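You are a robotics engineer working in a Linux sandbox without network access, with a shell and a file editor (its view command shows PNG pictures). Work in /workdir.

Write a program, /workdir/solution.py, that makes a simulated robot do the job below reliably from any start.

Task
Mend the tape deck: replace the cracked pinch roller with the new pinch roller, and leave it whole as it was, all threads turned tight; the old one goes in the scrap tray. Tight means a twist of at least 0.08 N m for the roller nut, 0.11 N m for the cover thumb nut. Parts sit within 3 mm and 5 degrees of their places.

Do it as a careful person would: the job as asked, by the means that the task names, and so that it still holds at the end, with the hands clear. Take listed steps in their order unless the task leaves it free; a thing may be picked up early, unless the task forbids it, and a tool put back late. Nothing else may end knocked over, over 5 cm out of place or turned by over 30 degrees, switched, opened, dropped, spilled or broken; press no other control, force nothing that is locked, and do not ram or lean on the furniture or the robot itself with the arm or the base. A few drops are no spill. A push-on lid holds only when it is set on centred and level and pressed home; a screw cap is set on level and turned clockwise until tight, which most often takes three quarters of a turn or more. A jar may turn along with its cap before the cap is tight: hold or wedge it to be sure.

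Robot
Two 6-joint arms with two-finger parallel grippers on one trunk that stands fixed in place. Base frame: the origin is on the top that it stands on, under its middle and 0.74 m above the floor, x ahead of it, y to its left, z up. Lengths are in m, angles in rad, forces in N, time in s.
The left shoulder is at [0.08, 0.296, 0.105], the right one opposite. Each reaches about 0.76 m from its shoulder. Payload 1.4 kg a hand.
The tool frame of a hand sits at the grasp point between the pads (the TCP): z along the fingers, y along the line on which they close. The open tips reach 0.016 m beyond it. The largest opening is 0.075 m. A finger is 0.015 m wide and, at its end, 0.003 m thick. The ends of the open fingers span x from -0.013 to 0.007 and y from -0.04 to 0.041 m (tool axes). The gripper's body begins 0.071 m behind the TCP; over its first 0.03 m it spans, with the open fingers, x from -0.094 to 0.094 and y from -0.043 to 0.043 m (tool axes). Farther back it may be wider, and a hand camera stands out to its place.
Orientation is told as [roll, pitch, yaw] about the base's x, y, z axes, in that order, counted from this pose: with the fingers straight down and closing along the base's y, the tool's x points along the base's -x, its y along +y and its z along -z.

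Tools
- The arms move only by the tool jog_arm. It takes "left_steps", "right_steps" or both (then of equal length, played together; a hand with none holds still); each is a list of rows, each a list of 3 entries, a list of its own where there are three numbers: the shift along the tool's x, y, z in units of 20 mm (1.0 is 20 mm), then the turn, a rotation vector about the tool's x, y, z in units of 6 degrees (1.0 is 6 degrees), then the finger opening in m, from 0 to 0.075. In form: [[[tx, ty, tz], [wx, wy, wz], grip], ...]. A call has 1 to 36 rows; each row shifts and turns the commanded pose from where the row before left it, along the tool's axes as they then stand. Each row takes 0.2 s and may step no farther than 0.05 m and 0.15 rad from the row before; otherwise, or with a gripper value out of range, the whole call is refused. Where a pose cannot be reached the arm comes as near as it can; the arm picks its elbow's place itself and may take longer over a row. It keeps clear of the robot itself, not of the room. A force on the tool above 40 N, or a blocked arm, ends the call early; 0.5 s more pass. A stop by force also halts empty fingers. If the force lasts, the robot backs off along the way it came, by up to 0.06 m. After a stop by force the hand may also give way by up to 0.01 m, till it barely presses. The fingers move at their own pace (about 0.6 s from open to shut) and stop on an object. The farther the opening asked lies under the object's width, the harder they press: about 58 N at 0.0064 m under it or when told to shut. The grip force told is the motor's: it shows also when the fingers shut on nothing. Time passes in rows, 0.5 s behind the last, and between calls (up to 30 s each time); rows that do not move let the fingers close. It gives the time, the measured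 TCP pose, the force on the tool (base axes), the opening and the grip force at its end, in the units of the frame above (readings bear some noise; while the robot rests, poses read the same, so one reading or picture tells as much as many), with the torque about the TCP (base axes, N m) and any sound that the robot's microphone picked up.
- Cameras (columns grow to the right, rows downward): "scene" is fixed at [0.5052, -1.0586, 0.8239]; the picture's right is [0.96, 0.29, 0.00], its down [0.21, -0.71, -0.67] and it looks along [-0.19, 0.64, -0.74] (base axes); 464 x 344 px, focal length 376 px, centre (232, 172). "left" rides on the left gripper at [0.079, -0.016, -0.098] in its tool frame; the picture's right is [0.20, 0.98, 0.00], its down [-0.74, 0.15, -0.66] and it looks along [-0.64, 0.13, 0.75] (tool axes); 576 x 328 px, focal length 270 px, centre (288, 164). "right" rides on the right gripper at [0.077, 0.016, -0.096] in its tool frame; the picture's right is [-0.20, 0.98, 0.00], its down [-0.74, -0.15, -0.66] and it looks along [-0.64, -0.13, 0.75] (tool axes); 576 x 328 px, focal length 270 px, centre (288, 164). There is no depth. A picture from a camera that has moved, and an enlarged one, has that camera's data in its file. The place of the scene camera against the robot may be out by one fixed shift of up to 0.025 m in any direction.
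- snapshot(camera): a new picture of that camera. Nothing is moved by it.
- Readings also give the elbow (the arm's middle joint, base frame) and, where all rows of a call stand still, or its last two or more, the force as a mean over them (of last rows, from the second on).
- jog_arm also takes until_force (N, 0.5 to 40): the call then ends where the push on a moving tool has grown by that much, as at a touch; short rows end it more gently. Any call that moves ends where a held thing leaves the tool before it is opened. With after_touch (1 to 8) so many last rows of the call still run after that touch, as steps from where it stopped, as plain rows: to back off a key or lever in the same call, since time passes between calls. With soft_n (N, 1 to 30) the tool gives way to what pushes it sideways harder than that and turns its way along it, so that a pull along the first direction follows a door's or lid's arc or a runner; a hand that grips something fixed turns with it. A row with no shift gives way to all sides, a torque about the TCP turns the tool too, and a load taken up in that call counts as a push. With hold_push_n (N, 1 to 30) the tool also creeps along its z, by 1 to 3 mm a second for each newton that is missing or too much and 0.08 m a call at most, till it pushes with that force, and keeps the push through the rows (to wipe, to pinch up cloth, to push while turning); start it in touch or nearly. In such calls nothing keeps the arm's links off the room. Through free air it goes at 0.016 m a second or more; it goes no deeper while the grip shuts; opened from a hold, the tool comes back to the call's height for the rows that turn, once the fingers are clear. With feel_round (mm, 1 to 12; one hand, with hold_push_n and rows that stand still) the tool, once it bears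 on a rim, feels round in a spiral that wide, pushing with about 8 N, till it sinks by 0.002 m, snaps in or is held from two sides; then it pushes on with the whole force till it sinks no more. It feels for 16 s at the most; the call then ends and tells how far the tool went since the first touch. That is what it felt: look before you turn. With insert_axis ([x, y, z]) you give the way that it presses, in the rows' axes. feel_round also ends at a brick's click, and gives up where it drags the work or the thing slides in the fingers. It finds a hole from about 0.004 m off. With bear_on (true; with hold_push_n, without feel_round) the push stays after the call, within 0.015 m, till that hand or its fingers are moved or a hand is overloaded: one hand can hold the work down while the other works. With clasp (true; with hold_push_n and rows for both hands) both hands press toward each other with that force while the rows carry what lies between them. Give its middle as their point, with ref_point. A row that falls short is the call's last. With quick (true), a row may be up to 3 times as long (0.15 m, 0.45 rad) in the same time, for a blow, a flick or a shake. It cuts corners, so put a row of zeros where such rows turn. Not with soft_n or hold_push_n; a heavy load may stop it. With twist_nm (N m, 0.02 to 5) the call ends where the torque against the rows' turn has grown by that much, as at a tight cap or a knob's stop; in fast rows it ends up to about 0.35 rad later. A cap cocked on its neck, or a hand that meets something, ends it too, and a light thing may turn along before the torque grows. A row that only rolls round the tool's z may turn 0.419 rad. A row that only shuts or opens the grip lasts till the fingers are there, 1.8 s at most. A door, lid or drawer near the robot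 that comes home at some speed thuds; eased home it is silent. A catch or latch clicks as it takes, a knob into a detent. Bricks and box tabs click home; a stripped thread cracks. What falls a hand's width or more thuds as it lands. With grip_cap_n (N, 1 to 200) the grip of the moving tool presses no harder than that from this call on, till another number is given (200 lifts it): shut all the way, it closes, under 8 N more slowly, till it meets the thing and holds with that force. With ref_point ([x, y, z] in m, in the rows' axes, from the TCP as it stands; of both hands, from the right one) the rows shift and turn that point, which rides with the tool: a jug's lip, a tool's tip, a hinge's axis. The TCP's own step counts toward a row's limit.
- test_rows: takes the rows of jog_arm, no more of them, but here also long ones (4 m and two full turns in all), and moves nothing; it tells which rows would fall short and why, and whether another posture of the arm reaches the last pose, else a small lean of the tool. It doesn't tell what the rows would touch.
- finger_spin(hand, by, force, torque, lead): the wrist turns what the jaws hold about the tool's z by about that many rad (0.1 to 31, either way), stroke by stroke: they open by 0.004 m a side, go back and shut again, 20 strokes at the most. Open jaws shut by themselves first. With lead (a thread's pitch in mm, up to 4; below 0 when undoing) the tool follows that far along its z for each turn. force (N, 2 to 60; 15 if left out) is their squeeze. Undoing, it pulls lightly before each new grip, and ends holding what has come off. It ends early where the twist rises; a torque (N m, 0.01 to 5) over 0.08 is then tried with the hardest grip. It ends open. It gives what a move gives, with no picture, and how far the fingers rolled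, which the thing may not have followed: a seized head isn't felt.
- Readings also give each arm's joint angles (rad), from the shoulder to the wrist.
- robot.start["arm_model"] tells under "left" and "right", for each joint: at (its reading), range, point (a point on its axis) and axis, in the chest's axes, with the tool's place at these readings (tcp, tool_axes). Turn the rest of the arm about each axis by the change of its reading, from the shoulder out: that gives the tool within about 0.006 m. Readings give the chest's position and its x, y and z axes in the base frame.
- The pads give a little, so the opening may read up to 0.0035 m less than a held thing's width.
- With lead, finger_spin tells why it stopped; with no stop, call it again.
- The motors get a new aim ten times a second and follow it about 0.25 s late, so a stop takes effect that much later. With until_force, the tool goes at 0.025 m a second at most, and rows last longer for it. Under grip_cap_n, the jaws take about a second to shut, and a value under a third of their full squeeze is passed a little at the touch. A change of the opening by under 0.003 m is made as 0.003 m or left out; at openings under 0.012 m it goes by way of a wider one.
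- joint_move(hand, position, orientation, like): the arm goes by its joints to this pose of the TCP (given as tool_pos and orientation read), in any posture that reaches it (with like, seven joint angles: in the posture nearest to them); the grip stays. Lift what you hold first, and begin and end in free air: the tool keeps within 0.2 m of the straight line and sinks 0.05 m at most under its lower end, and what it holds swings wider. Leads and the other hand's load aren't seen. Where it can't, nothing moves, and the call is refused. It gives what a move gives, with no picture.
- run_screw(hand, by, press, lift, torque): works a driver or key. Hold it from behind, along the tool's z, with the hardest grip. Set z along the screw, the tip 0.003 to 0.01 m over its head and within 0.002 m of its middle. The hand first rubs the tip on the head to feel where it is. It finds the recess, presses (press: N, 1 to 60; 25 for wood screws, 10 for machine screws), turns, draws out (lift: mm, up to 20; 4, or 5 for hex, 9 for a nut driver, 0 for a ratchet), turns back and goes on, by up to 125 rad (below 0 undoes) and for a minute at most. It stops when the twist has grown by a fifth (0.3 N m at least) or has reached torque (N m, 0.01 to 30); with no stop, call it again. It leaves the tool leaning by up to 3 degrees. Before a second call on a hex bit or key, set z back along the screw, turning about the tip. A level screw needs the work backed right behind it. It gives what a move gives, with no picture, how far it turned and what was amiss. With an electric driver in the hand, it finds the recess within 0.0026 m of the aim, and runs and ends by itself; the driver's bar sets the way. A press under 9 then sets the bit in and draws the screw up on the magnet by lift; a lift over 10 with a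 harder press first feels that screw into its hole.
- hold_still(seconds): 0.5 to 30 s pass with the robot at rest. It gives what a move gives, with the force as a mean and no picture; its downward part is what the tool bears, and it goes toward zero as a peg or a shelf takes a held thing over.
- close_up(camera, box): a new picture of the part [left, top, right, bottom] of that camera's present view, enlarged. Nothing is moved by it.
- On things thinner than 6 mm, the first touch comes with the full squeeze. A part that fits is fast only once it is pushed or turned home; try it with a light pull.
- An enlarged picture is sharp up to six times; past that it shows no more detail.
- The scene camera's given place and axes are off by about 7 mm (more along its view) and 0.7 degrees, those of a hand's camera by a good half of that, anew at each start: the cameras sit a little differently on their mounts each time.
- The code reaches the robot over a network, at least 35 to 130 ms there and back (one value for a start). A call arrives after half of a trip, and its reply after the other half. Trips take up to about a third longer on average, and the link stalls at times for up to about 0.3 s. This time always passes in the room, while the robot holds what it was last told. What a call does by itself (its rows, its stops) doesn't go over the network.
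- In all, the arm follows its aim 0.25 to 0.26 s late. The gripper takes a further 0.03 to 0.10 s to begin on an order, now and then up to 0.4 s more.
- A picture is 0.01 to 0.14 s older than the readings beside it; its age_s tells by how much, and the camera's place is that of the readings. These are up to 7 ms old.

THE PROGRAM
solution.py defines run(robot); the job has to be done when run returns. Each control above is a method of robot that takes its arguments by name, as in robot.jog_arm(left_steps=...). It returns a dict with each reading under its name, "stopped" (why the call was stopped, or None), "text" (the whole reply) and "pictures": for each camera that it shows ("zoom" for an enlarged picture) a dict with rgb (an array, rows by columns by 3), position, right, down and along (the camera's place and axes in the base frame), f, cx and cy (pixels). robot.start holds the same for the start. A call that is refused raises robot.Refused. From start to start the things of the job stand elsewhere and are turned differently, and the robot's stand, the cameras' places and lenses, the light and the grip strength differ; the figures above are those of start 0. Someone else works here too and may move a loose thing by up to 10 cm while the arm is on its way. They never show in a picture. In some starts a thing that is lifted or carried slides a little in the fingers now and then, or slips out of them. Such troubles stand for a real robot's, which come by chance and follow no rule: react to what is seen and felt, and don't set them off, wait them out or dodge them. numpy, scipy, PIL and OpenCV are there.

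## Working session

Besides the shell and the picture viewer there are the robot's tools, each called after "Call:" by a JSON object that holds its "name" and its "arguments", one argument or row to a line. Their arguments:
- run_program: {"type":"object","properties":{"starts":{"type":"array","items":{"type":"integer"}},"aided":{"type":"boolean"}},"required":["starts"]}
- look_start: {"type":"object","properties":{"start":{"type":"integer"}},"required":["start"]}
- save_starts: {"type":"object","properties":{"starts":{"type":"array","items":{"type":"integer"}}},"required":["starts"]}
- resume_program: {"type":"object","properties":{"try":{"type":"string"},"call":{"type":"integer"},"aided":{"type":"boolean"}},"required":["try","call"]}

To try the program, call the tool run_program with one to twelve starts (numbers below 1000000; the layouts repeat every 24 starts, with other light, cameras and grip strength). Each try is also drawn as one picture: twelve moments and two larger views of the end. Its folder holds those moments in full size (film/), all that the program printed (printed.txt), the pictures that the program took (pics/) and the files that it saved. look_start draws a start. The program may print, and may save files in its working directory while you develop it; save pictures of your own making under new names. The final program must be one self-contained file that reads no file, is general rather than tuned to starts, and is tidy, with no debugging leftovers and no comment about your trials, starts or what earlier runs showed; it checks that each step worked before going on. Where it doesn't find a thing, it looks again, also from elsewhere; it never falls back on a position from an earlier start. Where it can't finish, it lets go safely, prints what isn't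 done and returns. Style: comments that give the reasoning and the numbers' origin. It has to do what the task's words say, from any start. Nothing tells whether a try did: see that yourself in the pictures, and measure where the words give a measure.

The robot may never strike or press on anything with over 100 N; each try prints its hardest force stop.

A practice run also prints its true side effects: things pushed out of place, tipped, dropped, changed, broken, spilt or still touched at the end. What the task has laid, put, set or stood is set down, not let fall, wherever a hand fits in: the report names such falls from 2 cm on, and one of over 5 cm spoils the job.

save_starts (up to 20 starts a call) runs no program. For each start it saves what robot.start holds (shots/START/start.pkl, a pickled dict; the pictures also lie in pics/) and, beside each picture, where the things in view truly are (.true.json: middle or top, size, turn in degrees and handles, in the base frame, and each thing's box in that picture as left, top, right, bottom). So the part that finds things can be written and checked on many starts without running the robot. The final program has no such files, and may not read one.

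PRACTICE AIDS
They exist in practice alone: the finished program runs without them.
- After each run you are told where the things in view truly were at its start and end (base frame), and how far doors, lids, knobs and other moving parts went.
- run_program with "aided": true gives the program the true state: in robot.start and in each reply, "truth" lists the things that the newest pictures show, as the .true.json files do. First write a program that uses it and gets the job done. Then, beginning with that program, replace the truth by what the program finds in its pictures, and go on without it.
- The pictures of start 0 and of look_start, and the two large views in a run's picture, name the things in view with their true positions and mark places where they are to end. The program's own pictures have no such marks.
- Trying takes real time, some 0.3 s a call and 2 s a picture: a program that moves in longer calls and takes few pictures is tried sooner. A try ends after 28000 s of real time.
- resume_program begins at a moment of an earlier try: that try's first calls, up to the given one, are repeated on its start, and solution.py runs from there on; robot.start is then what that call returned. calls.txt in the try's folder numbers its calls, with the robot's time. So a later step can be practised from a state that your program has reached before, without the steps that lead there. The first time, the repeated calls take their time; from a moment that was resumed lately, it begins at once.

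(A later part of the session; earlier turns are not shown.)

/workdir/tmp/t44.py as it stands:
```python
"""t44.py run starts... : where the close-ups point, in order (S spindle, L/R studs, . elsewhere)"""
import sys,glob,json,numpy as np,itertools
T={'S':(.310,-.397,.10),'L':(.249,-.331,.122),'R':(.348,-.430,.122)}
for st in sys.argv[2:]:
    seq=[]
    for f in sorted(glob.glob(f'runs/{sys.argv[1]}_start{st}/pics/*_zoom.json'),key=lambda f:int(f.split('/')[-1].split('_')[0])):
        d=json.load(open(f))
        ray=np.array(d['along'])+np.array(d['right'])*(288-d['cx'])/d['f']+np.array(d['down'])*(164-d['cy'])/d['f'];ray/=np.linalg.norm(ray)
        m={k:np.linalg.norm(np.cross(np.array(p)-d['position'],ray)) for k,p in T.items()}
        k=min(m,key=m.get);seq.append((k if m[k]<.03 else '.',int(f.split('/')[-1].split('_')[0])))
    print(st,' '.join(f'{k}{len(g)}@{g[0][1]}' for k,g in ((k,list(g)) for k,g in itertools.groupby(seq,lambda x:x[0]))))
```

Call:
{"name": "run_program", "arguments": {
  "starts": [252,253,254,255,257,258,259,260,261,262,263,264]
}}

```text
start 252: the program ran to its end; ended at 1212 s after 726 calls; force stops 0; side effects: none; picture: runs/040_start252/film.png
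truly, at the start (base frame, m): new pinch roller middle [0.211, -0.079, 0.007], turned 97.0 degrees; head cover middle [0.298, -0.38, 0.09], turned -45.0 degrees; cover thumb nut middle [0.249, -0.331, 0.116], turned -45.0 degrees; cover thumb nut middle [0.348, -0.43, 0.116], turned -45.0 degrees; deck scrap top [0.606, -0.496, 0.004], turned -71.0 degrees; tape deck middle [0.361, -0.318, 0.062], turned -45.0 degrees; leaflet middle [0.546, -0.067, 0.133], turned -41.0 degrees; scrap tray middle [0.606, -0.496, 0.013], turned -71.0 degrees
truly, at the end (base frame, m): head cover middle [0.298, -0.38, 0.089], turned -45.0 degrees; cover thumb nut middle [0.249, -0.331, 0.116], turned 172.0 degrees; cover thumb nut middle [0.348, -0.43, 0.116], turned -159.0 degrees; cracked pinch roller middle [0.6, -0.496, 0.011], turned 135.0 degrees; deck scrap top [0.602, -0.492, 0.004], turned -71.0 degrees; tape deck middle [0.361, -0.318, 0.062], turned -45.0 degrees; scrap tray middle [0.602, -0.492, 0.013], turned -71.0 degrees; leaflet middle [0.546, -0.067, 0.133], turned -41.0 degrees
The pinch roller is replaced, and all three nuts are tight.

start 253: the program ran to its end; ended at 1179 s after 702 calls; force stops 0; side effects: none; picture: runs/040_start253/film.png
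truly, at the start (base frame, m): new pinch roller middle [0.134, -0.084, 0.007], turned -8.0 degrees; head cover middle [0.298, -0.38, 0.09], turned -45.0 degrees; cover thumb nut middle [0.249, -0.331, 0.116], turned -45.0 degrees; cover thumb nut middle [0.348, -0.43, 0.116], turned -64.0 degrees; deck scrap top [0.461, -0.642, 0.004], turned -78.0 degrees; tape deck middle [0.361, -0.318, 0.062], turned -45.0 degrees; scrap tray middle [0.461, -0.642, 0.013], turned -78.0 degrees; leaflet middle [0.551, -0.041, 0.133], turned -38.0 degrees
truly, at the end (base frame, m): head cover middle [0.298, -0.381, 0.089], turned -46.0 degrees; cover thumb nut middle [0.348, -0.43, 0.116], turned 162.0 degrees; cracked pinch roller middle [0.461, -0.634, 0.011], turned -19.0 degrees; deck scrap top [0.461, -0.642, 0.004], turned -78.0 degrees; tape deck middle [0.361, -0.318, 0.062], turned -45.0 degrees; scrap tray middle [0.461, -0.642, 0.013], turned -78.0 degrees; leaflet middle [0.551, -0.041, 0.133], turned -38.0 degrees
The pinch roller is replaced, and all three nuts are tight.

start 254: the program ran to its end; ended at 1260 s after 721 calls; force stops 0; side effects: none; picture: runs/040_start254/film.png
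truly, at the start (base frame, m): new pinch roller middle [0.122, -0.165, 0.007], turned 150.0 degrees; head cover middle [0.298, -0.38, 0.09], turned -45.0 degrees; cover thumb nut middle [0.249, -0.331, 0.116], turned -45.0 degrees; cover thumb nut middle [0.348, -0.43, 0.116], turned -45.0 degrees; deck scrap top [0.521, -0.566, 0.004], turned -29.0 degrees; tape deck middle [0.361, -0.318, 0.062], turned -45.0 degrees; scrap tray middle [0.521, -0.566, 0.013], turned -29.0 degrees; leaflet middle [0.527, -0.09, 0.133], turned -40.0 degrees
truly, at the end (base frame, m): head cover middle [0.297, -0.381, 0.089], turned -45.0 degrees; cover thumb nut middle [0.249, -0.331, 0.116], turned 178.0 degrees; cover thumb nut middle [0.348, -0.43, 0.116], turned -177.0 degrees; cracked pinch roller middle [0.516, -0.571, 0.011], turned 128.0 degrees; deck scrap top [0.52, -0.564, 0.004], turned -29.0 degrees; tape deck middle [0.361, -0.318, 0.062], turned -45.0 degrees; scrap tray middle [0.52, -0.564, 0.013], turned -29.0 degrees; leaflet middle [0.527, -0.09, 0.133], turned -40.0 degrees
The pinch roller is replaced, and all three nuts are tight.

start 255: the program ran to its end; ended at 1213 s after 701 calls; force stops 0; side effects: none; picture: runs/040_start255/film.png
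truly, at the start (base frame, m): new pinch roller middle [0.087, -0.086, 0.007], turned 1.0 degrees; head cover middle [0.296, -0.383, 0.09], turned -46.0 degrees; cover thumb nut middle [0.248, -0.333, 0.116], turned -46.0 degrees; cover thumb nut middle [0.345, -0.433, 0.117], turned 8.0 degrees; deck scrap top [0.502, -0.628, 0.004], turned -48.0 degrees; tape deck middle [0.359, -0.321, 0.062], turned -46.0 degrees; scrap tray middle [0.502, -0.628, 0.013], turned -48.0 degrees
truly, at the end (base frame, m): head cover middle [0.295, -0.383, 0.089], turned -46.0 degrees; cover thumb nut middle [0.248, -0.333, 0.116], turned -180.0 degrees; cover thumb nut middle [0.345, -0.433, 0.116], turned -125.0 degrees; cracked pinch roller middle [0.494, -0.628, 0.011], turned 121.0 degrees; deck scrap top [0.501, -0.626, 0.004], turned -48.0 degrees; tape deck middle [0.359, -0.321, 0.062], turned -46.0 degrees; scrap tray middle [0.501, -0.626, 0.013], turned -48.0 degrees; leaflet middle [0.587, -0.135, 0.133], turned -41.0 degrees
The pinch roller is replaced, and all three nuts are tight.

start 257: the program ran to its end; ended at 1238 s after 715 calls; force stops 0; side effects: none; picture: runs/040_start257/film.png
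truly, at the start (base frame, m): new pinch roller middle [0.184, 0.003, 0.007], turned -31.0 degrees; head cover middle [0.298, -0.38, 0.089], turned -45.0 degrees; cover thumb nut middle [0.249, -0.331, 0.116], turned -45.0 degrees; cover thumb nut middle [0.348, -0.43, 0.116], turned -72.0 degrees; deck scrap top [0.584, -0.585, 0.004], turned -41.0 degrees; tape deck middle [0.361, -0.318, 0.062], turned -45.0 degrees; scrap tray middle [0.584, -0.585, 0.013], turned -41.0 degrees
truly, at the end (base frame, m): head cover middle [0.297, -0.38, 0.089], turned -45.0 degrees; cover thumb nut middle [0.249, -0.331, 0.116], turned 177.0 degrees; cover thumb nut middle [0.348, -0.43, 0.116], turned 142.0 degrees; cracked pinch roller middle [0.582, -0.585, 0.011], turned -4.0 degrees; deck scrap top [0.582, -0.587, 0.004], turned -40.0 degrees; tape deck middle [0.361, -0.318, 0.062], turned -45.0 degrees; scrap tray middle [0.582, -0.587, 0.013], turned -40.0 degrees; leaflet middle [0.652, -0.151, 0.133], turned -44.0 degrees
The pinch roller is replaced, and all three nuts are tight.

start 258: the program ran to its end; ended at 1243 s after 763 calls; force stops 0; side effects: none; picture: runs/040_start258/film.png
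truly, at the start (base frame, m): new pinch roller middle [0.241, -0.08, 0.007], turned 98.0 degrees; head cover middle [0.298, -0.38, 0.09], turned -45.0 degrees; cover thumb nut middle [0.249, -0.331, 0.116], turned -45.0 degrees; cover thumb nut middle [0.348, -0.43, 0.117], turned -20.0 degrees; deck scrap top [0.614, -0.542, 0.004], turned -39.0 degrees; tape deck middle [0.361, -0.318, 0.062], turned -45.0 degrees
truly, at the end (base frame, m): head cover middle [0.298, -0.379, 0.089], turned -45.0 degrees; cover thumb nut middle [0.249, -0.331, 0.116], turned -180.0 degrees; cover thumb nut middle [0.348, -0.43, 0.116], turned -142.0 degrees; cracked pinch roller middle [0.611, -0.55, 0.011], turned 1.0 degrees; deck scrap top [0.611, -0.544, 0.004], turned -39.0 degrees; tape deck middle [0.361, -0.318, 0.062], turned -45.0 degrees; scrap tray middle [0.611, -0.544, 0.013], turned -39.0 degrees; leaflet middle [0.664, -0.152, 0.133], turned -46.0 degrees
The pinch roller is replaced, and all three nuts are tight.

start 259: the simulator could not run this start; take another

start 260: the program ran to its end; ended at 1276 s after 759 calls; force stops 0; side effects: none; picture: runs/040_start260/film.png
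truly, at the start (base frame, m): new pinch roller middle [0.063, -0.047, 0.007], turned -149.0 degrees; head cover middle [0.298, -0.381, 0.09], turned -45.0 degrees; cover thumb nut middle [0.249, -0.331, 0.116], turned -45.0 degrees; cover thumb nut middle [0.348, -0.43, 0.117], turned -13.0 degrees; deck scrap top [0.631, -0.566, 0.004], turned -55.0 degrees; tape deck middle [0.361, -0.318, 0.062], turned -45.0 degrees
truly, at the end (base frame, m): head cover middle [0.298, -0.382, 0.089], turned -45.0 degrees; cover thumb nut middle [0.249, -0.331, 0.116], turned 179.0 degrees; cover thumb nut middle [0.348, -0.43, 0.116], turned -161.0 degrees; cracked pinch roller middle [0.637, -0.57, 0.011], turned 0.0 degrees; deck scrap top [0.632, -0.571, 0.004], turned -56.0 degrees; tape deck middle [0.361, -0.318, 0.062], turned -45.0 degrees; scrap tray middle [0.632, -0.571, 0.013], turned -56.0 degrees; leaflet middle [0.6, -0.128, 0.133], turned -59.0 degrees
The pinch roller is replaced, and all three nuts are tight.

start 261: the program ran to its end; ended at 1183 s after 679 calls; force stops 0; side effects: none; picture: runs/040_start261/film.png
truly, at the start (base frame, m): new pinch roller middle [0.191, -0.069, 0.007], turned -50.0 degrees; head cover middle [0.298, -0.38, 0.09], turned -45.0 degrees; cover thumb nut middle [0.249, -0.331, 0.116], turned -45.0 degrees; cover thumb nut middle [0.348, -0.43, 0.116], turned -68.0 degrees; deck scrap top [0.585, -0.519, 0.004], turned -60.0 degrees; tape deck middle [0.361, -0.318, 0.062], turned -45.0 degrees; leaflet middle [0.505, -0.052, 0.133], turned -50.0 degrees; scrap tray middle [0.585, -0.519, 0.013], turned -60.0 degrees
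truly, at the end (base frame, m): head cover middle [0.297, -0.38, 0.089], turned -45.0 degrees; cover thumb nut middle [0.249, -0.331, 0.116], turned 177.0 degrees; cover thumb nut middle [0.348, -0.43, 0.116], turned 164.0 degrees; cracked pinch roller middle [0.575, -0.519, 0.011], turned 133.0 degrees; deck scrap top [0.583, -0.515, 0.004], turned -60.0 degrees; tape deck middle [0.361, -0.318, 0.062], turned -45.0 degrees; scrap tray middle [0.583, -0.515, 0.013], turned -60.0 degrees; leaflet middle [0.505, -0.052, 0.133], turned -50.0 degrees
The pinch roller is replaced, and all three nuts are tight.

start 262: the program ran to its end; ended at 1220 s after 730 calls; force stops 0; side effects: none; picture: runs/040_start262/film.png
truly, at the start (base frame, m): new pinch roller middle [0.24, -0.109, 0.007], turned 88.0 degrees; head cover middle [0.298, -0.38, 0.09], turned -45.0 degrees; cover thumb nut middle [0.249, -0.331, 0.116], turned -45.0 degrees; cover thumb nut middle [0.348, -0.43, 0.117], turned 57.0 degrees; deck scrap top [0.584, -0.528, 0.004], turned -12.0 degrees; tape deck middle [0.361, -0.318, 0.062], turned -45.0 degrees; scrap tray middle [0.584, -0.528, 0.013], turned -12.0 degrees
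truly, at the end (base frame, m): head cover middle [0.299, -0.38, 0.089], turned -45.0 degrees; cover thumb nut middle [0.249, -0.331, 0.116], turned 179.0 degrees; cover thumb nut middle [0.348, -0.43, 0.116], turned 96.0 degrees; cracked pinch roller middle [0.577, -0.529, 0.011], turned 133.0 degrees; deck scrap top [0.583, -0.527, 0.004], turned -12.0 degrees; tape deck middle [0.361, -0.318, 0.062], turned -45.0 degrees; scrap tray middle [0.583, -0.527, 0.013], turned -12.0 degrees; leaflet middle [0.609, -0.132, 0.133], turned -47.0 degrees
The pinch roller is replaced, and all three nuts are tight.

start 263: the program ran to its end; ended at 1222 s after 688 calls; force stops 0; side effects: none; picture: runs/040_start263/film.png
truly, at the start (base frame, m): new pinch roller middle [0.245, -0.091, 0.007], turned 7.0 degrees; head cover middle [0.298, -0.38, 0.09], turned -45.0 degrees; cover thumb nut middle [0.249, -0.331, 0.116], turned -45.0 degrees; cover thumb nut middle [0.348, -0.43, 0.116], turned -63.0 degrees; deck scrap top [0.556, -0.551, 0.004], turned -36.0 degrees; tape deck middle [0.361, -0.318, 0.062], turned -45.0 degrees; scrap tray middle [0.556, -0.551, 0.013], turned -36.0 degrees
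truly, at the end (base frame, m): head cover middle [0.299, -0.382, 0.089], turned -45.0 degrees; cover thumb nut middle [0.249, -0.331, 0.116], turned 166.0 degrees; cover thumb nut middle [0.348, -0.43, 0.116], turned 153.0 degrees; cracked pinch roller middle [0.548, -0.551, 0.011], turned 132.0 degrees; deck scrap top [0.556, -0.55, 0.004], turned -36.0 degrees; tape deck middle [0.361, -0.318, 0.062], turned -45.0 degrees; scrap tray middle [0.556, -0.55, 0.013], turned -36.0 degrees; leaflet middle [0.624, -0.196, 0.133], turned -41.0 degrees
The pinch roller is replaced, and all three nuts are tight.

start 264: the program ran to its end; ended at 1208 s after 716 calls; force stops 0; side effects: none; picture: runs/040_start264/film.png
truly, at the start (base frame, m): new pinch roller middle [0.117, -0.137, 0.007], turned -136.0 degrees; head cover middle [0.298, -0.381, 0.09], turned -45.0 degrees; cover thumb nut middle [0.249, -0.331, 0.116], turned -45.0 degrees; cover thumb nut middle [0.347, -0.43, 0.116], turned -68.0 degrees; deck scrap top [0.442, -0.64, 0.004], turned -82.0 degrees; tape deck middle [0.36, -0.318, 0.062], turned -45.0 degrees; scrap tray middle [0.442, -0.64, 0.013], turned -82.0 degrees; leaflet middle [0.55, -0.099, 0.133], turned -43.0 degrees
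truly, at the end (base frame, m): head cover middle [0.297, -0.381, 0.089], turned -45.0 degrees; cover thumb nut middle [0.347, -0.43, 0.116], turned 153.0 degrees; cracked pinch roller middle [0.443, -0.638, 0.011], turned -22.0 degrees; deck scrap top [0.442, -0.64, 0.004], turned -82.0 degrees; tape deck middle [0.36, -0.318, 0.062], turned -45.0 degrees; scrap tray middle [0.442, -0.64, 0.013], turned -82.0 degrees; leaflet middle [0.55, -0.099, 0.133], turned -43.0 degrees
The pinch roller is replaced, and all three nuts are tight.
```

```bash
cd /workdir; cmp solution.py tmp/final_040.py && echo same; cat tmp/t43.py; python3 tmp/t44.py 040 252 253 254 255 257 258 260 261 262 263 264; python3 tmp/t43.py 040 tmp/a.png 252 253 254 255 257 258; python3 tmp/t43.py 040 tmp/b.png 260 261 262 263 264
```

```text
same
"""t43.py run out starts... : per start, the program's own pictures: new roller on, spacer/nut, last roller nut, last left nut, last right nut"""
import sys,glob,json,cv2,numpy as np
T={'spindle':(.310,-.397,.10),'left':(.249,-.331,.122),'right':(.348,-.430,.122)}
rows=[]
for st in sys.argv[3:]:
    hits={k:[] for k in T}
    for f in sorted(glob.glob(f'runs/{sys.argv[1]}_start{st}/pics/*_zoom.json'),key=lambda f:int(f.split('/')[-1].split('_')[0])):
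        d=json.load(open(f));d=d.get('camera',d) if isinstance(d.get('camera'),dict) else d
        im=cv2.imread(f[:-4]+'png');h,w=im.shape[:2]
        ray=np.array(d['along'])+np.array(d['right'])*(w/2-d['cx'])/d['f']+np.array(d['down'])*(h/2-d['cy'])/d['f'];ray/=np.linalg.norm(ray)
        m={k:np.linalg.norm(np.cross(np.array(p)-d['position'],ray)) for k,p in T.items()}
        k=min(m,key=m.get)
        if m[k]<.03 and np.linalg.norm(np.array(T[k])-d['position'])<.2: hits[k].append((int(f.split('/')[-1].split('_')[0]),f[:-4]+'png'))
    lastleft=hits['left'][-1][0];firstleft=[a for a,_ in hits['left'] if a>lastleft*.6][0]
    sp=[x for x in hits['spindle'] if x[0]<firstleft]
    picks=[sp[-1],hits['left'][-1],hits['right'][-1]]
    ims=[]
    for n,f in picks:
        im=cv2.resize((255*(cv2.imread(f)/255)**.7).astype(np.uint8),(300,171),interpolation=cv2.INTER_AREA);cv2.putText(im,f'{st}:{n}',(4,15),0,.5,(0,255,0),1);ims.append(im)
    rows.append(np.hstack(ims))
while len(rows)%2: rows.append(0*rows[0])
cv2.imwrite(sys.argv[2],np.vstack([np.hstack(rows[i:i+2]) for i in range(0,len(rows),2)]))
252 S1@5 L1@28 .2@125 R5@133 S1@235 R2@299 S2@308 .2@327 S2@339 .4@357 S4@378 .2@400 S4@412 .2@437 S13@450 .2@569 L13@579 .2@681 R13@694
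253 R1@5 L1@28 .2@106 R1@114 .2@183 S1@211 .1@277 R1@282 S2@287 .2@304 S2@320 .4@338 S4@362 .2@389 S4@405 .1@426 R1@433 S14@438 .2@565 L12@575 .2@662 R12@673
254 S1@5 L1@27 .2@107 R1@115 .2@188 S1@215 R2@284 S2@293 .2@308 S2@323 .4@340 S5@365 .2@391 S4@402 R2@423 S13@433 .2@561 L12@574 .2@671 R13@683
255 .1@5 L1@28 .1@110 L1@114 R1@119 .2@188 S1@213 .2@278 S2@287 .2@304 S2@320 .4@336 S4@358 .2@379 S4@398 .2@419 S13@429 .1@544 L14@551 .2@659 R13@671
257 S1@5 L1@27 .2@111 R1@119 .2@193 S1@223 .2@291 S2@300 .2@316 S2@328 .4@347 S4@370 .2@395 S3@406 .2@424 S13@436 .2@553 L12@563 .2@653 R16@665
258 .1@5 L1@25 .2@107 R1@116 .2@188 S1@216 .2@284 S2@293 .2@309 S2@321 .4@339 S7@364 .2@395 S6@408 .2@456 S12@467 .2@589 L13@601 .2@702 R15@720
260 .1@5 L1@28 .2@108 R1@117 .2@188 S1@218 .2@283 S4@293 .2@317 S2@325 .8@346 S6@407 .2@430 S4@442 .2@469 S13@482 .2@600 L13@613 .2@705 R14@715
261 .1@5 L1@24 .2@107 R1@116 .2@187 S1@215 R2@283 S2@293 .2@308 S2@321 .4@339 S4@360 .2@383 S4@395 .2@416 S13@426 .2@537 L13@548 .2@649 R12@662
262 .1@5 L1@27 .2@107 R1@116 .2@178 S1@205 .2@278 S2@287 .2@301 S2@314 .4@334 S5@360 .2@389 S5@401 .2@435 S13@446 .2@566 L14@579 .2@685 R13@697
263 .1@5 L1@27 .2@107 R1@116 .2@188 S1@216 .2@278 S2@288 .2@301 S2@314 .4@331 S4@354 .2@376 S4@390 .2@413 S12@423 .2@530 L14@541 .2@647 R13@658
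264 S1@5 L1@27 .2@107 R1@116 .2@188 S1@214 .2@280 S2@289 .2@304 S2@320 .4@337 S4@357 .2@376 S4@389 .2@414 S12@427 .2@554 L12@564 .2@666 R15@677
```

View /workdir/tmp/a.png

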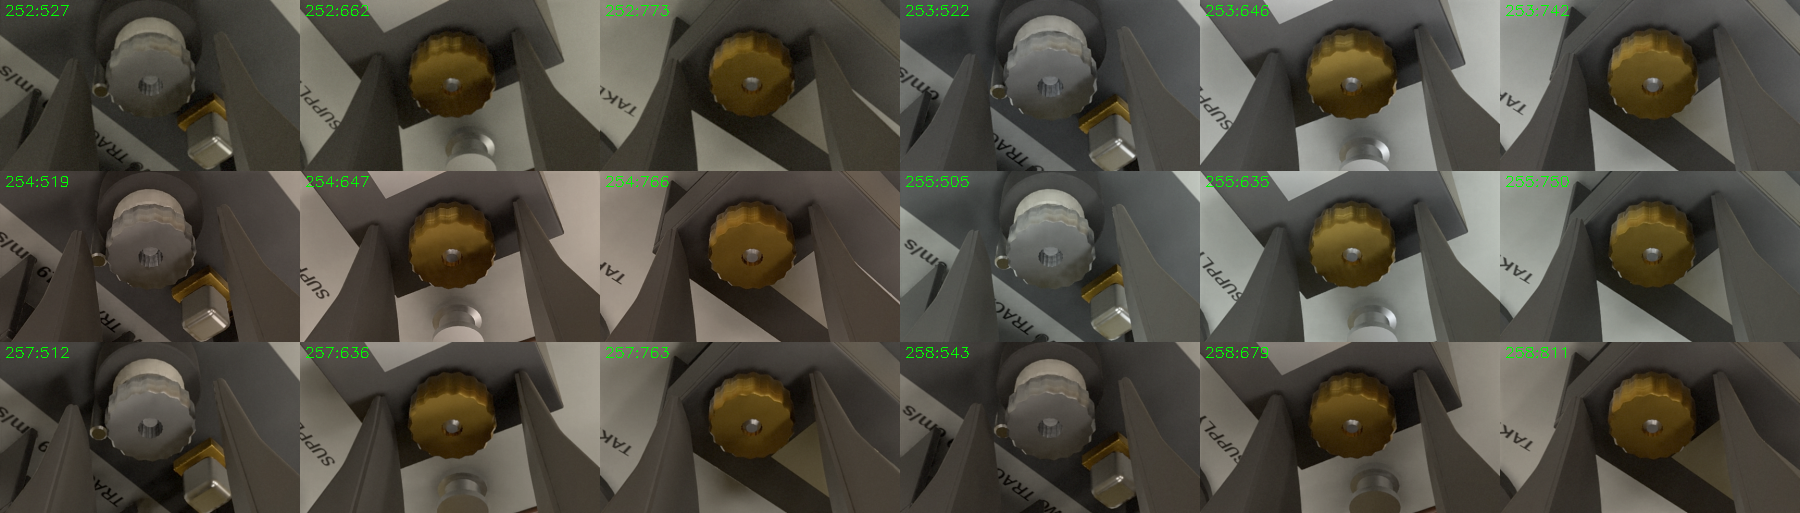

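View /workdir/tmp/b.png

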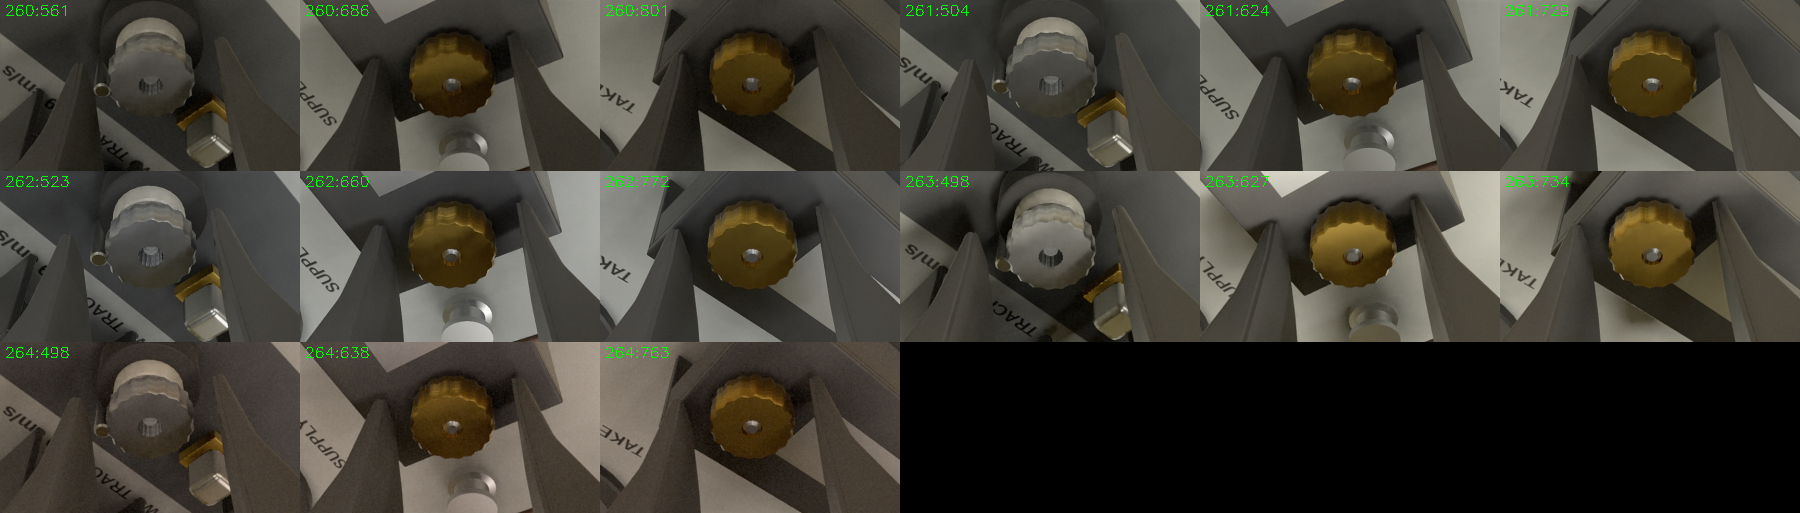

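```bash
cd /workdir && cmp solution.py tmp/final_040.py && wc -l solution.py && ls && cat tmp/t45.py tmp/t43.py
```

```text
1835 solution.py
__pycache__
dev
pics
runs
shots
solution.py
src
start0
tmp
"""t45.py run start a b out [kind] : the program's pictures a..b"""
import sys,glob,cv2,numpy as np
num=lambda f:int(f.split('/')[-1].split('_')[0])
kind=sys.argv[6] if len(sys.argv)>6 else ''
fs=[f for f in sorted(glob.glob(f'runs/{sys.argv[1]}_start{sys.argv[2]}/pics/*{kind}.png'),key=num) if int(sys.argv[3])<=num(f)<=int(sys.argv[4])]
ims=[]
for f in fs[:36]:
    im=cv2.resize((255*(cv2.imread(f)/255)**.7).astype(np.uint8),(300,171),interpolation=cv2.INTER_AREA);cv2.putText(im,f.split('/')[-1][:-4],(4,15),0,.5,(0,255,0),1);ims.append(im)
while len(ims)%6: ims.append(0*ims[0])
cv2.imwrite(sys.argv[5],np.vstack([np.hstack(ims[i:i+6]) for i in range(0,len(ims),6)]));print(len(fs))
"""t43.py run out starts... : per start, the program's own pictures: new roller on, spacer/nut, last roller nut, last left nut, last right nut"""
import sys,glob,json,cv2,numpy as np
T={'spindle':(.310,-.397,.10),'left':(.249,-.331,.122),'right':(.348,-.430,.122)}
rows=[]
for st in sys.argv[3:]:
    hits={k:[] for k in T}
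    for f in sorted(glob.glob(f'runs/{sys.argv[1]}_start{st}/pics/*_zoom.json'),key=lambda f:int(f.split('/')[-1].split('_')[0])):
        d=json.load(open(f));d=d.get('camera',d) if isinstance(d.get('camera'),dict) else d
        im=cv2.imread(f[:-4]+'png');h,w=im.shape[:2]
        ray=np.array(d['along'])+np.array(d['right'])*(w/2-d['cx'])/d['f']+np.array(d['down'])*(h/2-d['cy'])/d['f'];ray/=np.linalg.norm(ray)
        m={k:np.linalg.norm(np.cross(np.array(p)-d['position'],ray)) for k,p in T.items()}
        k=min(m,key=m.get)
        if m[k]<.03 and np.linalg.norm(np.array(T[k])-d['position'])<.2: hits[k].append((int(f.split('/')[-1].split('_')[0]),f[:-4]+'png'))
    lastleft=hits['left'][-1][0];firstleft=[a for a,_ in hits['left'] if a>lastleft*.6][0]
    sp=[x for x in hits['spindle'] if x[0]<firstleft]
    picks=[sp[-1],hits['left'][-1],hits['right'][-1]]
    ims=[]
    for n,f in picks:
        im=cv2.resize((255*(cv2.imread(f)/255)**.7).astype(np.uint8),(300,171),interpolation=cv2.INTER_AREA);cv2.putText(im,f'{st}:{n}',(4,15),0,.5,(0,255,0),1);ims.append(im)
    rows.append(np.hstack(ims))
while len(rows)%2: rows.append(0*rows[0])
cv2.imwrite(sys.argv[2],np.vstack([np.hstack(rows[i:i+2]) for i in range(0,len(rows),2)]))
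```

```bash
cd /workdir && python3 tmp/t45.py 040 260 285 410 tmp/a.png; ls runs/040_start260; cat runs/040_start260/printed.txt | head; sed -n 285,300p runs/040_start260/calls.txt | cut -c1-160
```

```text
41
calls.txt
film
film.png
pics
printed.txt
solution.py
The pinch roller is replaced, and all three nuts are tight.
285 560.7 s jog_arm
286 561.7 s jog_arm
287 562.7 s jog_arm
288 564.3 s jog_arm
289 564.4 s snapshot
290 564.5 s close_up
291 568.4 s jog_arm
292 568.9 s test_rows
293 570.3 s jog_arm
294 574.3 s jog_arm
295 577.0 s jog_arm
296 577.1 s snapshot
297 580.2 s jog_arm
298 582.1 s jog_arm
299 583.9 s jog_arm
300 584.0 s snapshot
```

View /workdir/tmp/a.png

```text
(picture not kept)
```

```bash
cd /workdir && cmp solution.py tmp/final_040.py && echo same
```

```text
same
```

Call:
{"name": "run_program", "arguments": {
  "starts": [265,266,267,268,269,270,271,272,273,274,275,283]
}}

```text
start 265: the program ran to its end; ended at 1200 s after 727 calls; force stops 0; side effects: none; picture: runs/041_start265/film.png
truly, at the start (base frame, m): new pinch roller middle [0.157, -0.18, 0.007], turned -26.0 degrees; head cover middle [0.298, -0.38, 0.09], turned -45.0 degrees; cover thumb nut middle [0.249, -0.331, 0.116], turned -45.0 degrees; cover thumb nut middle [0.348, -0.43, 0.116], turned -45.0 degrees; deck scrap top [0.493, -0.567, 0.004], turned -54.0 degrees; tape deck middle [0.361, -0.318, 0.062], turned -45.0 degrees; scrap tray middle [0.493, -0.567, 0.013], turned -54.0 degrees
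truly, at the end (base frame, m): head cover middle [0.297, -0.38, 0.089], turned -45.0 degrees; cover thumb nut middle [0.249, -0.331, 0.116], turned 179.0 degrees; cover thumb nut middle [0.348, -0.43, 0.116], turned 144.0 degrees; cracked pinch roller middle [0.488, -0.561, 0.011], turned 129.0 degrees; deck scrap top [0.493, -0.567, 0.004], turned -54.0 degrees; tape deck middle [0.361, -0.318, 0.062], turned -45.0 degrees; scrap tray middle [0.493, -0.567, 0.013], turned -54.0 degrees; leaflet middle [0.633, -0.158, 0.133], turned -51.0 degrees
The pinch roller is replaced, and all three nuts are tight.

start 266: the program ran to its end; ended at 1195 s after 692 calls; force stops 0; side effects: none; picture: runs/041_start266/film.png
truly, at the start (base frame, m): new pinch roller middle [0.159, -0.162, 0.007], turned -79.0 degrees; head cover middle [0.298, -0.381, 0.09], turned -45.0 degrees; cover thumb nut middle [0.249, -0.331, 0.116], turned -45.0 degrees; cover thumb nut middle [0.348, -0.43, 0.117], turned -22.0 degrees; deck scrap top [0.488, -0.604, 0.004], turned -54.0 degrees; tape deck middle [0.361, -0.318, 0.062], turned -45.0 degrees; scrap tray middle [0.488, -0.604, 0.013], turned -54.0 degrees; leaflet middle [0.557, -0.086, 0.133], turned -52.0 degrees
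truly, at the end (base frame, m): head cover middle [0.298, -0.381, 0.089], turned -45.0 degrees; cover thumb nut middle [0.249, -0.331, 0.116], turned 173.0 degrees; cover thumb nut middle [0.348, -0.43, 0.116], turned -151.0 degrees; cracked pinch roller middle [0.488, -0.604, 0.011], turned -15.0 degrees; deck scrap top [0.488, -0.604, 0.004], turned -54.0 degrees; tape deck middle [0.361, -0.318, 0.062], turned -45.0 degrees; scrap tray middle [0.488, -0.604, 0.013], turned -54.0 degrees; leaflet middle [0.557, -0.086, 0.133], turned -52.0 degrees
The pinch roller is replaced, and all three nuts are tight.

start 267: the program ran to its end; ended at 1247 s after 739 calls; force stops 0; side effects: none; picture: runs/041_start267/film.png
truly, at the start (base frame, m): new pinch roller middle [0.228, -0.086, 0.007], turned -89.0 degrees; head cover middle [0.297, -0.382, 0.09], turned -46.0 degrees; cover thumb nut middle [0.248, -0.332, 0.116], turned -46.0 degrees; cover thumb nut middle [0.346, -0.432, 0.117], turned 34.0 degrees; deck scrap top [0.586, -0.521, 0.004], turned -68.0 degrees; tape deck middle [0.36, -0.321, 0.062], turned -46.0 degrees; scrap tray middle [0.586, -0.521, 0.013], turned -68.0 degrees
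truly, at the end (base frame, m): head cover middle [0.296, -0.381, 0.089], turned -46.0 degrees; cover thumb nut middle [0.248, -0.332, 0.116], turned 177.0 degrees; cover thumb nut middle [0.346, -0.432, 0.116], turned -95.0 degrees; cracked pinch roller middle [0.579, -0.52, 0.011], turned 134.0 degrees; deck scrap top [0.586, -0.518, 0.004], turned -68.0 degrees; tape deck middle [0.36, -0.321, 0.062], turned -46.0 degrees; scrap tray middle [0.586, -0.518, 0.013], turned -68.0 degrees; leaflet middle [0.652, -0.186, 0.133], turned -40.0 degrees
The pinch roller is replaced, and all three nuts are tight.

start 268: the program ran to its end; ended at 1216 s after 752 calls; force stops 0; side effects: none; picture: runs/041_start268/film.png
truly, at the start (base frame, m): new pinch roller middle [0.172, -0.109, 0.007], turned -103.0 degrees; head cover middle [0.298, -0.38, 0.09], turned -45.0 degrees; cover thumb nut middle [0.249, -0.331, 0.116], turned -45.0 degrees; cover thumb nut middle [0.348, -0.43, 0.116], turned -66.0 degrees; deck scrap top [0.571, -0.492, 0.004], turned -47.0 degrees; tape deck middle [0.361, -0.318, 0.062], turned -45.0 degrees; scrap tray middle [0.571, -0.492, 0.013], turned -47.0 degrees
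truly, at the end (base frame, m): head cover middle [0.297, -0.38, 0.089], turned -45.0 degrees; cover thumb nut middle [0.249, -0.331, 0.116], turned 171.0 degrees; cover thumb nut middle [0.348, -0.43, 0.116], turned 162.0 degrees; cracked pinch roller middle [0.565, -0.498, 0.011], turned 135.0 degrees; deck scrap top [0.568, -0.487, 0.004], turned -47.0 degrees; tape deck middle [0.361, -0.318, 0.062], turned -45.0 degrees; scrap tray middle [0.568, -0.487, 0.013], turned -47.0 degrees; leaflet middle [0.558, -0.144, 0.133], turned -45.0 degrees
The pinch roller is replaced, and all three nuts are tight.

start 269: the program ran to its end; ended at 1227 s after 734 calls; force stops 0; side effects: none; picture: runs/041_start269/film.png
truly, at the start (base frame, m): new pinch roller middle [0.121, -0.14, 0.007], turned 118.0 degrees; head cover middle [0.298, -0.38, 0.09], turned -45.0 degrees; cover thumb nut middle [0.249, -0.331, 0.116], turned -45.0 degrees; cover thumb nut middle [0.348, -0.43, 0.117], turned 2.0 degrees; deck scrap top [0.616, -0.512, 0.004], turned -69.0 degrees; tape deck middle [0.361, -0.318, 0.062], turned -45.0 degrees; leaflet middle [0.556, -0.095, 0.133], turned -43.0 degrees
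truly, at the end (base frame, m): head cover middle [0.297, -0.38, 0.089], turned -45.0 degrees; cover thumb nut middle [0.249, -0.331, 0.116], turned -176.0 degrees; cover thumb nut middle [0.348, -0.43, 0.116], turned -124.0 degrees; cracked pinch roller middle [0.612, -0.511, 0.011], turned 133.0 degrees; deck scrap top [0.613, -0.508, 0.004], turned -70.0 degrees; tape deck middle [0.361, -0.318, 0.062], turned -45.0 degrees; scrap tray middle [0.613, -0.508, 0.013], turned -70.0 degrees; leaflet middle [0.556, -0.095, 0.133], turned -43.0 degrees
The pinch roller is replaced, and all three nuts are tight.

start 270: the program ran to its end; ended at 1215 s after 743 calls; force stops 0; side effects: none; picture: runs/041_start270/film.png
truly, at the start (base frame, m): head cover middle [0.298, -0.38, 0.09], turned -45.0 degrees; cover thumb nut middle [0.249, -0.331, 0.116], turned -45.0 degrees; cover thumb nut middle [0.348, -0.43, 0.116], turned -45.0 degrees; deck scrap top [0.511, -0.561, 0.004], turned -25.0 degrees; tape deck middle [0.361, -0.318, 0.062], turned -45.0 degrees; leaflet middle [0.514, -0.026, 0.133], turned -51.0 degrees; scrap tray middle [0.511, -0.561, 0.013], turned -25.0 degrees
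truly, at the end (base frame, m): head cover middle [0.298, -0.379, 0.089], turned -45.0 degrees; cover thumb nut middle [0.249, -0.331, 0.116], turned 175.0 degrees; cover thumb nut middle [0.348, -0.43, 0.116], turned -166.0 degrees; cracked pinch roller middle [0.506, -0.561, 0.011], turned 130.0 degrees; deck scrap top [0.511, -0.561, 0.004], turned -25.0 degrees; tape deck middle [0.361, -0.318, 0.062], turned -45.0 degrees; scrap tray middle [0.511, -0.561, 0.013], turned -25.0 degrees; leaflet middle [0.514, -0.026, 0.133], turned -51.0 degrees
The pinch roller is replaced, and all three nuts are tight.

start 271: the program ran to its end; ended at 1204 s after 717 calls; force stops 0; side effects: none; picture: runs/041_start271/film.png
truly, at the start (base frame, m): new pinch roller middle [0.212, -0.037, 0.007], turned 164.0 degrees; head cover middle [0.298, -0.381, 0.089], turned -45.0 degrees; cover thumb nut middle [0.249, -0.331, 0.116], turned -45.0 degrees; cover thumb nut middle [0.347, -0.43, 0.116], turned -71.0 degrees; deck scrap top [0.633, -0.484, 0.004], turned -83.0 degrees; tape deck middle [0.36, -0.319, 0.062], turned -45.0 degrees
truly, at the end (base frame, m): head cover middle [0.297, -0.379, 0.089], turned -45.0 degrees; cover thumb nut middle [0.249, -0.331, 0.116], turned 179.0 degrees; cover thumb nut middle [0.347, -0.43, 0.116], turned 161.0 degrees; cracked pinch roller middle [0.627, -0.486, 0.011], turned 135.0 degrees; deck scrap top [0.631, -0.481, 0.004], turned -84.0 degrees; tape deck middle [0.36, -0.319, 0.062], turned -45.0 degrees; scrap tray middle [0.631, -0.481, 0.013], turned -84.0 degrees; leaflet middle [0.595, -0.113, 0.133], turned -37.0 degrees
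The pinch roller is replaced, and all three nuts are tight.

start 272: the program ran to its end; ended at 1171 s after 691 calls; force stops 0; side effects: none; picture: runs/041_start272/film.png
truly, at the start (base frame, m): new pinch roller middle [0.129, -0.156, 0.007], turned -18.0 degrees; head cover middle [0.298, -0.38, 0.089], turned -45.0 degrees; cover thumb nut middle [0.249, -0.331, 0.116], turned -45.0 degrees; cover thumb nut middle [0.348, -0.43, 0.116], turned -75.0 degrees; deck scrap top [0.465, -0.633, 0.004], turned -22.0 degrees; tape deck middle [0.361, -0.318, 0.062], turned -45.0 degrees; scrap tray middle [0.465, -0.633, 0.013], turned -22.0 degrees
truly, at the end (base frame, m): head cover middle [0.299, -0.38, 0.089], turned -45.0 degrees; cover thumb nut middle [0.249, -0.331, 0.116], turned 180.0 degrees; cover thumb nut middle [0.348, -0.43, 0.116], turned 147.0 degrees; cracked pinch roller middle [0.457, -0.634, 0.011], turned 120.0 degrees; deck scrap top [0.465, -0.633, 0.004], turned -22.0 degrees; tape deck middle [0.361, -0.318, 0.062], turned -45.0 degrees; scrap tray middle [0.465, -0.633, 0.013], turned -22.0 degrees; leaflet middle [0.587, -0.147, 0.133], turned -40.0 degrees
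The pinch roller is replaced, and all three nuts are tight.

start 273: the program ran to its end; ended at 1200 s after 698 calls; force stops 0; side effects: none; picture: runs/041_start273/film.png
truly, at the start (base frame, m): new pinch roller middle [0.243, -0.057, 0.007], turned 58.0 degrees; head cover middle [0.298, -0.38, 0.09], turned -45.0 degrees; cover thumb nut middle [0.249, -0.331, 0.116], turned -45.0 degrees; cover thumb nut middle [0.348, -0.43, 0.116], turned -56.0 degrees; deck scrap top [0.585, -0.599, 0.004], turned -35.0 degrees; tape deck middle [0.361, -0.318, 0.062], turned -45.0 degrees; scrap tray middle [0.585, -0.599, 0.013], turned -35.0 degrees
truly, at the end (base frame, m): head cover middle [0.298, -0.381, 0.089], turned -45.0 degrees; cover thumb nut middle [0.249, -0.331, 0.116], turned 178.0 degrees; cover thumb nut middle [0.348, -0.43, 0.116], turned 170.0 degrees; cracked pinch roller middle [0.584, -0.6, 0.011], turned -7.0 degrees; deck scrap top [0.586, -0.599, 0.004], turned -35.0 degrees; tape deck middle [0.361, -0.318, 0.062], turned -45.0 degrees; scrap tray middle [0.586, -0.599, 0.013], turned -35.0 degrees; leaflet middle [0.657, -0.193, 0.133], turned -50.0 degrees
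The pinch roller is replaced, and all three nuts are tight.

start 274: the program ran to its end; ended at 1221 s after 714 calls; force stops 0; side effects: none; picture: runs/041_start274/film.png
truly, at the start (base frame, m): new pinch roller middle [0.132, -0.087, 0.007], turned 5.0 degrees; head cover middle [0.298, -0.38, 0.09], turned -45.0 degrees; cover thumb nut middle [0.249, -0.331, 0.116], turned -45.0 degrees; cover thumb nut middle [0.348, -0.43, 0.116], turned -63.0 degrees; deck scrap top [0.567, -0.568, 0.004], turned -22.0 degrees; tape deck middle [0.361, -0.318, 0.062], turned -45.0 degrees; leaflet middle [0.521, -0.026, 0.133], turned -46.0 degrees; scrap tray middle [0.567, -0.568, 0.013], turned -22.0 degrees
truly, at the end (base frame, m): head cover middle [0.298, -0.38, 0.089], turned -45.0 degrees; cover thumb nut middle [0.249, -0.331, 0.116], turned 160.0 degrees; cover thumb nut middle [0.348, -0.43, 0.116], turned 164.0 degrees; cracked pinch roller middle [0.569, -0.562, 0.011], turned -4.0 degrees; deck scrap top [0.567, -0.568, 0.004], turned -22.0 degrees; tape deck middle [0.361, -0.318, 0.062], turned -45.0 degrees; scrap tray middle [0.567, -0.568, 0.013], turned -22.0 degrees; leaflet middle [0.521, -0.026, 0.133], turned -46.0 degrees
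The pinch roller is replaced, and all three nuts are tight.

start 275: the program ran to its end; ended at 1265 s after 755 calls; force stops 0; side effects: none; picture: runs/041_start275/film.png
truly, at the start (base frame, m): new pinch roller middle [0.024, -0.121, 0.007], turned 19.0 degrees; head cover middle [0.298, -0.381, 0.09], turned -45.0 degrees; cover thumb nut middle [0.249, -0.331, 0.116], turned -45.0 degrees; cover thumb nut middle [0.348, -0.43, 0.116], turned -60.0 degrees; deck scrap top [0.428, -0.657, 0.004], turned -45.0 degrees; tape deck middle [0.36, -0.318, 0.062], turned -45.0 degrees; scrap tray middle [0.428, -0.657, 0.013], turned -45.0 degrees; leaflet middle [0.521, -0.035, 0.133], turned -54.0 degrees
truly, at the end (base frame, m): head cover middle [0.297, -0.381, 0.089], turned -45.0 degrees; cover thumb nut middle [0.249, -0.331, 0.116], turned -180.0 degrees; cover thumb nut middle [0.348, -0.43, 0.116], turned 162.0 degrees; cracked pinch roller middle [0.434, -0.655, 0.011], turned -25.0 degrees; deck scrap top [0.428, -0.657, 0.004], turned -45.0 degrees; tape deck middle [0.36, -0.318, 0.062], turned -45.0 degrees; scrap tray middle [0.428, -0.657, 0.013], turned -45.0 degrees; leaflet middle [0.521, -0.035, 0.133], turned -54.0 degrees
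The pinch roller is replaced, and all three nuts are tight.

start 283: the program ran to its end; ended at 1351 s after 918 calls; force stops 0; side effects: none; picture: runs/041_start283/film.png
truly, at the start (base frame, m): head cover middle [0.298, -0.38, 0.09], turned -45.0 degrees; cover thumb nut middle [0.249, -0.331, 0.116], turned -45.0 degrees; cover thumb nut middle [0.348, -0.43, 0.116], turned -68.0 degrees; deck scrap top [0.525, -0.553, 0.004], turned -6.0 degrees; tape deck middle [0.361, -0.318, 0.062], turned -45.0 degrees; scrap tray middle [0.525, -0.553, 0.013], turned -6.0 degrees; leaflet middle [0.501, -0.07, 0.133], turned -43.0 degrees
truly, at the end (base frame, m): head cover middle [0.297, -0.38, 0.089], turned -45.0 degrees; cover thumb nut middle [0.249, -0.331, 0.116], turned -161.0 degrees; cover thumb nut middle [0.348, -0.43, 0.116], turned 142.0 degrees; cracked pinch roller middle [0.521, -0.542, 0.011], turned -9.0 degrees; deck scrap top [0.525, -0.553, 0.004], turned -6.0 degrees; tape deck middle [0.361, -0.318, 0.062], turned -45.0 degrees; scrap tray middle [0.525, -0.553, 0.013], turned -6.0 degrees; leaflet middle [0.501, -0.07, 0.133], turned -43.0 degrees
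The pinch roller is replaced, and all three nuts are tight.
```

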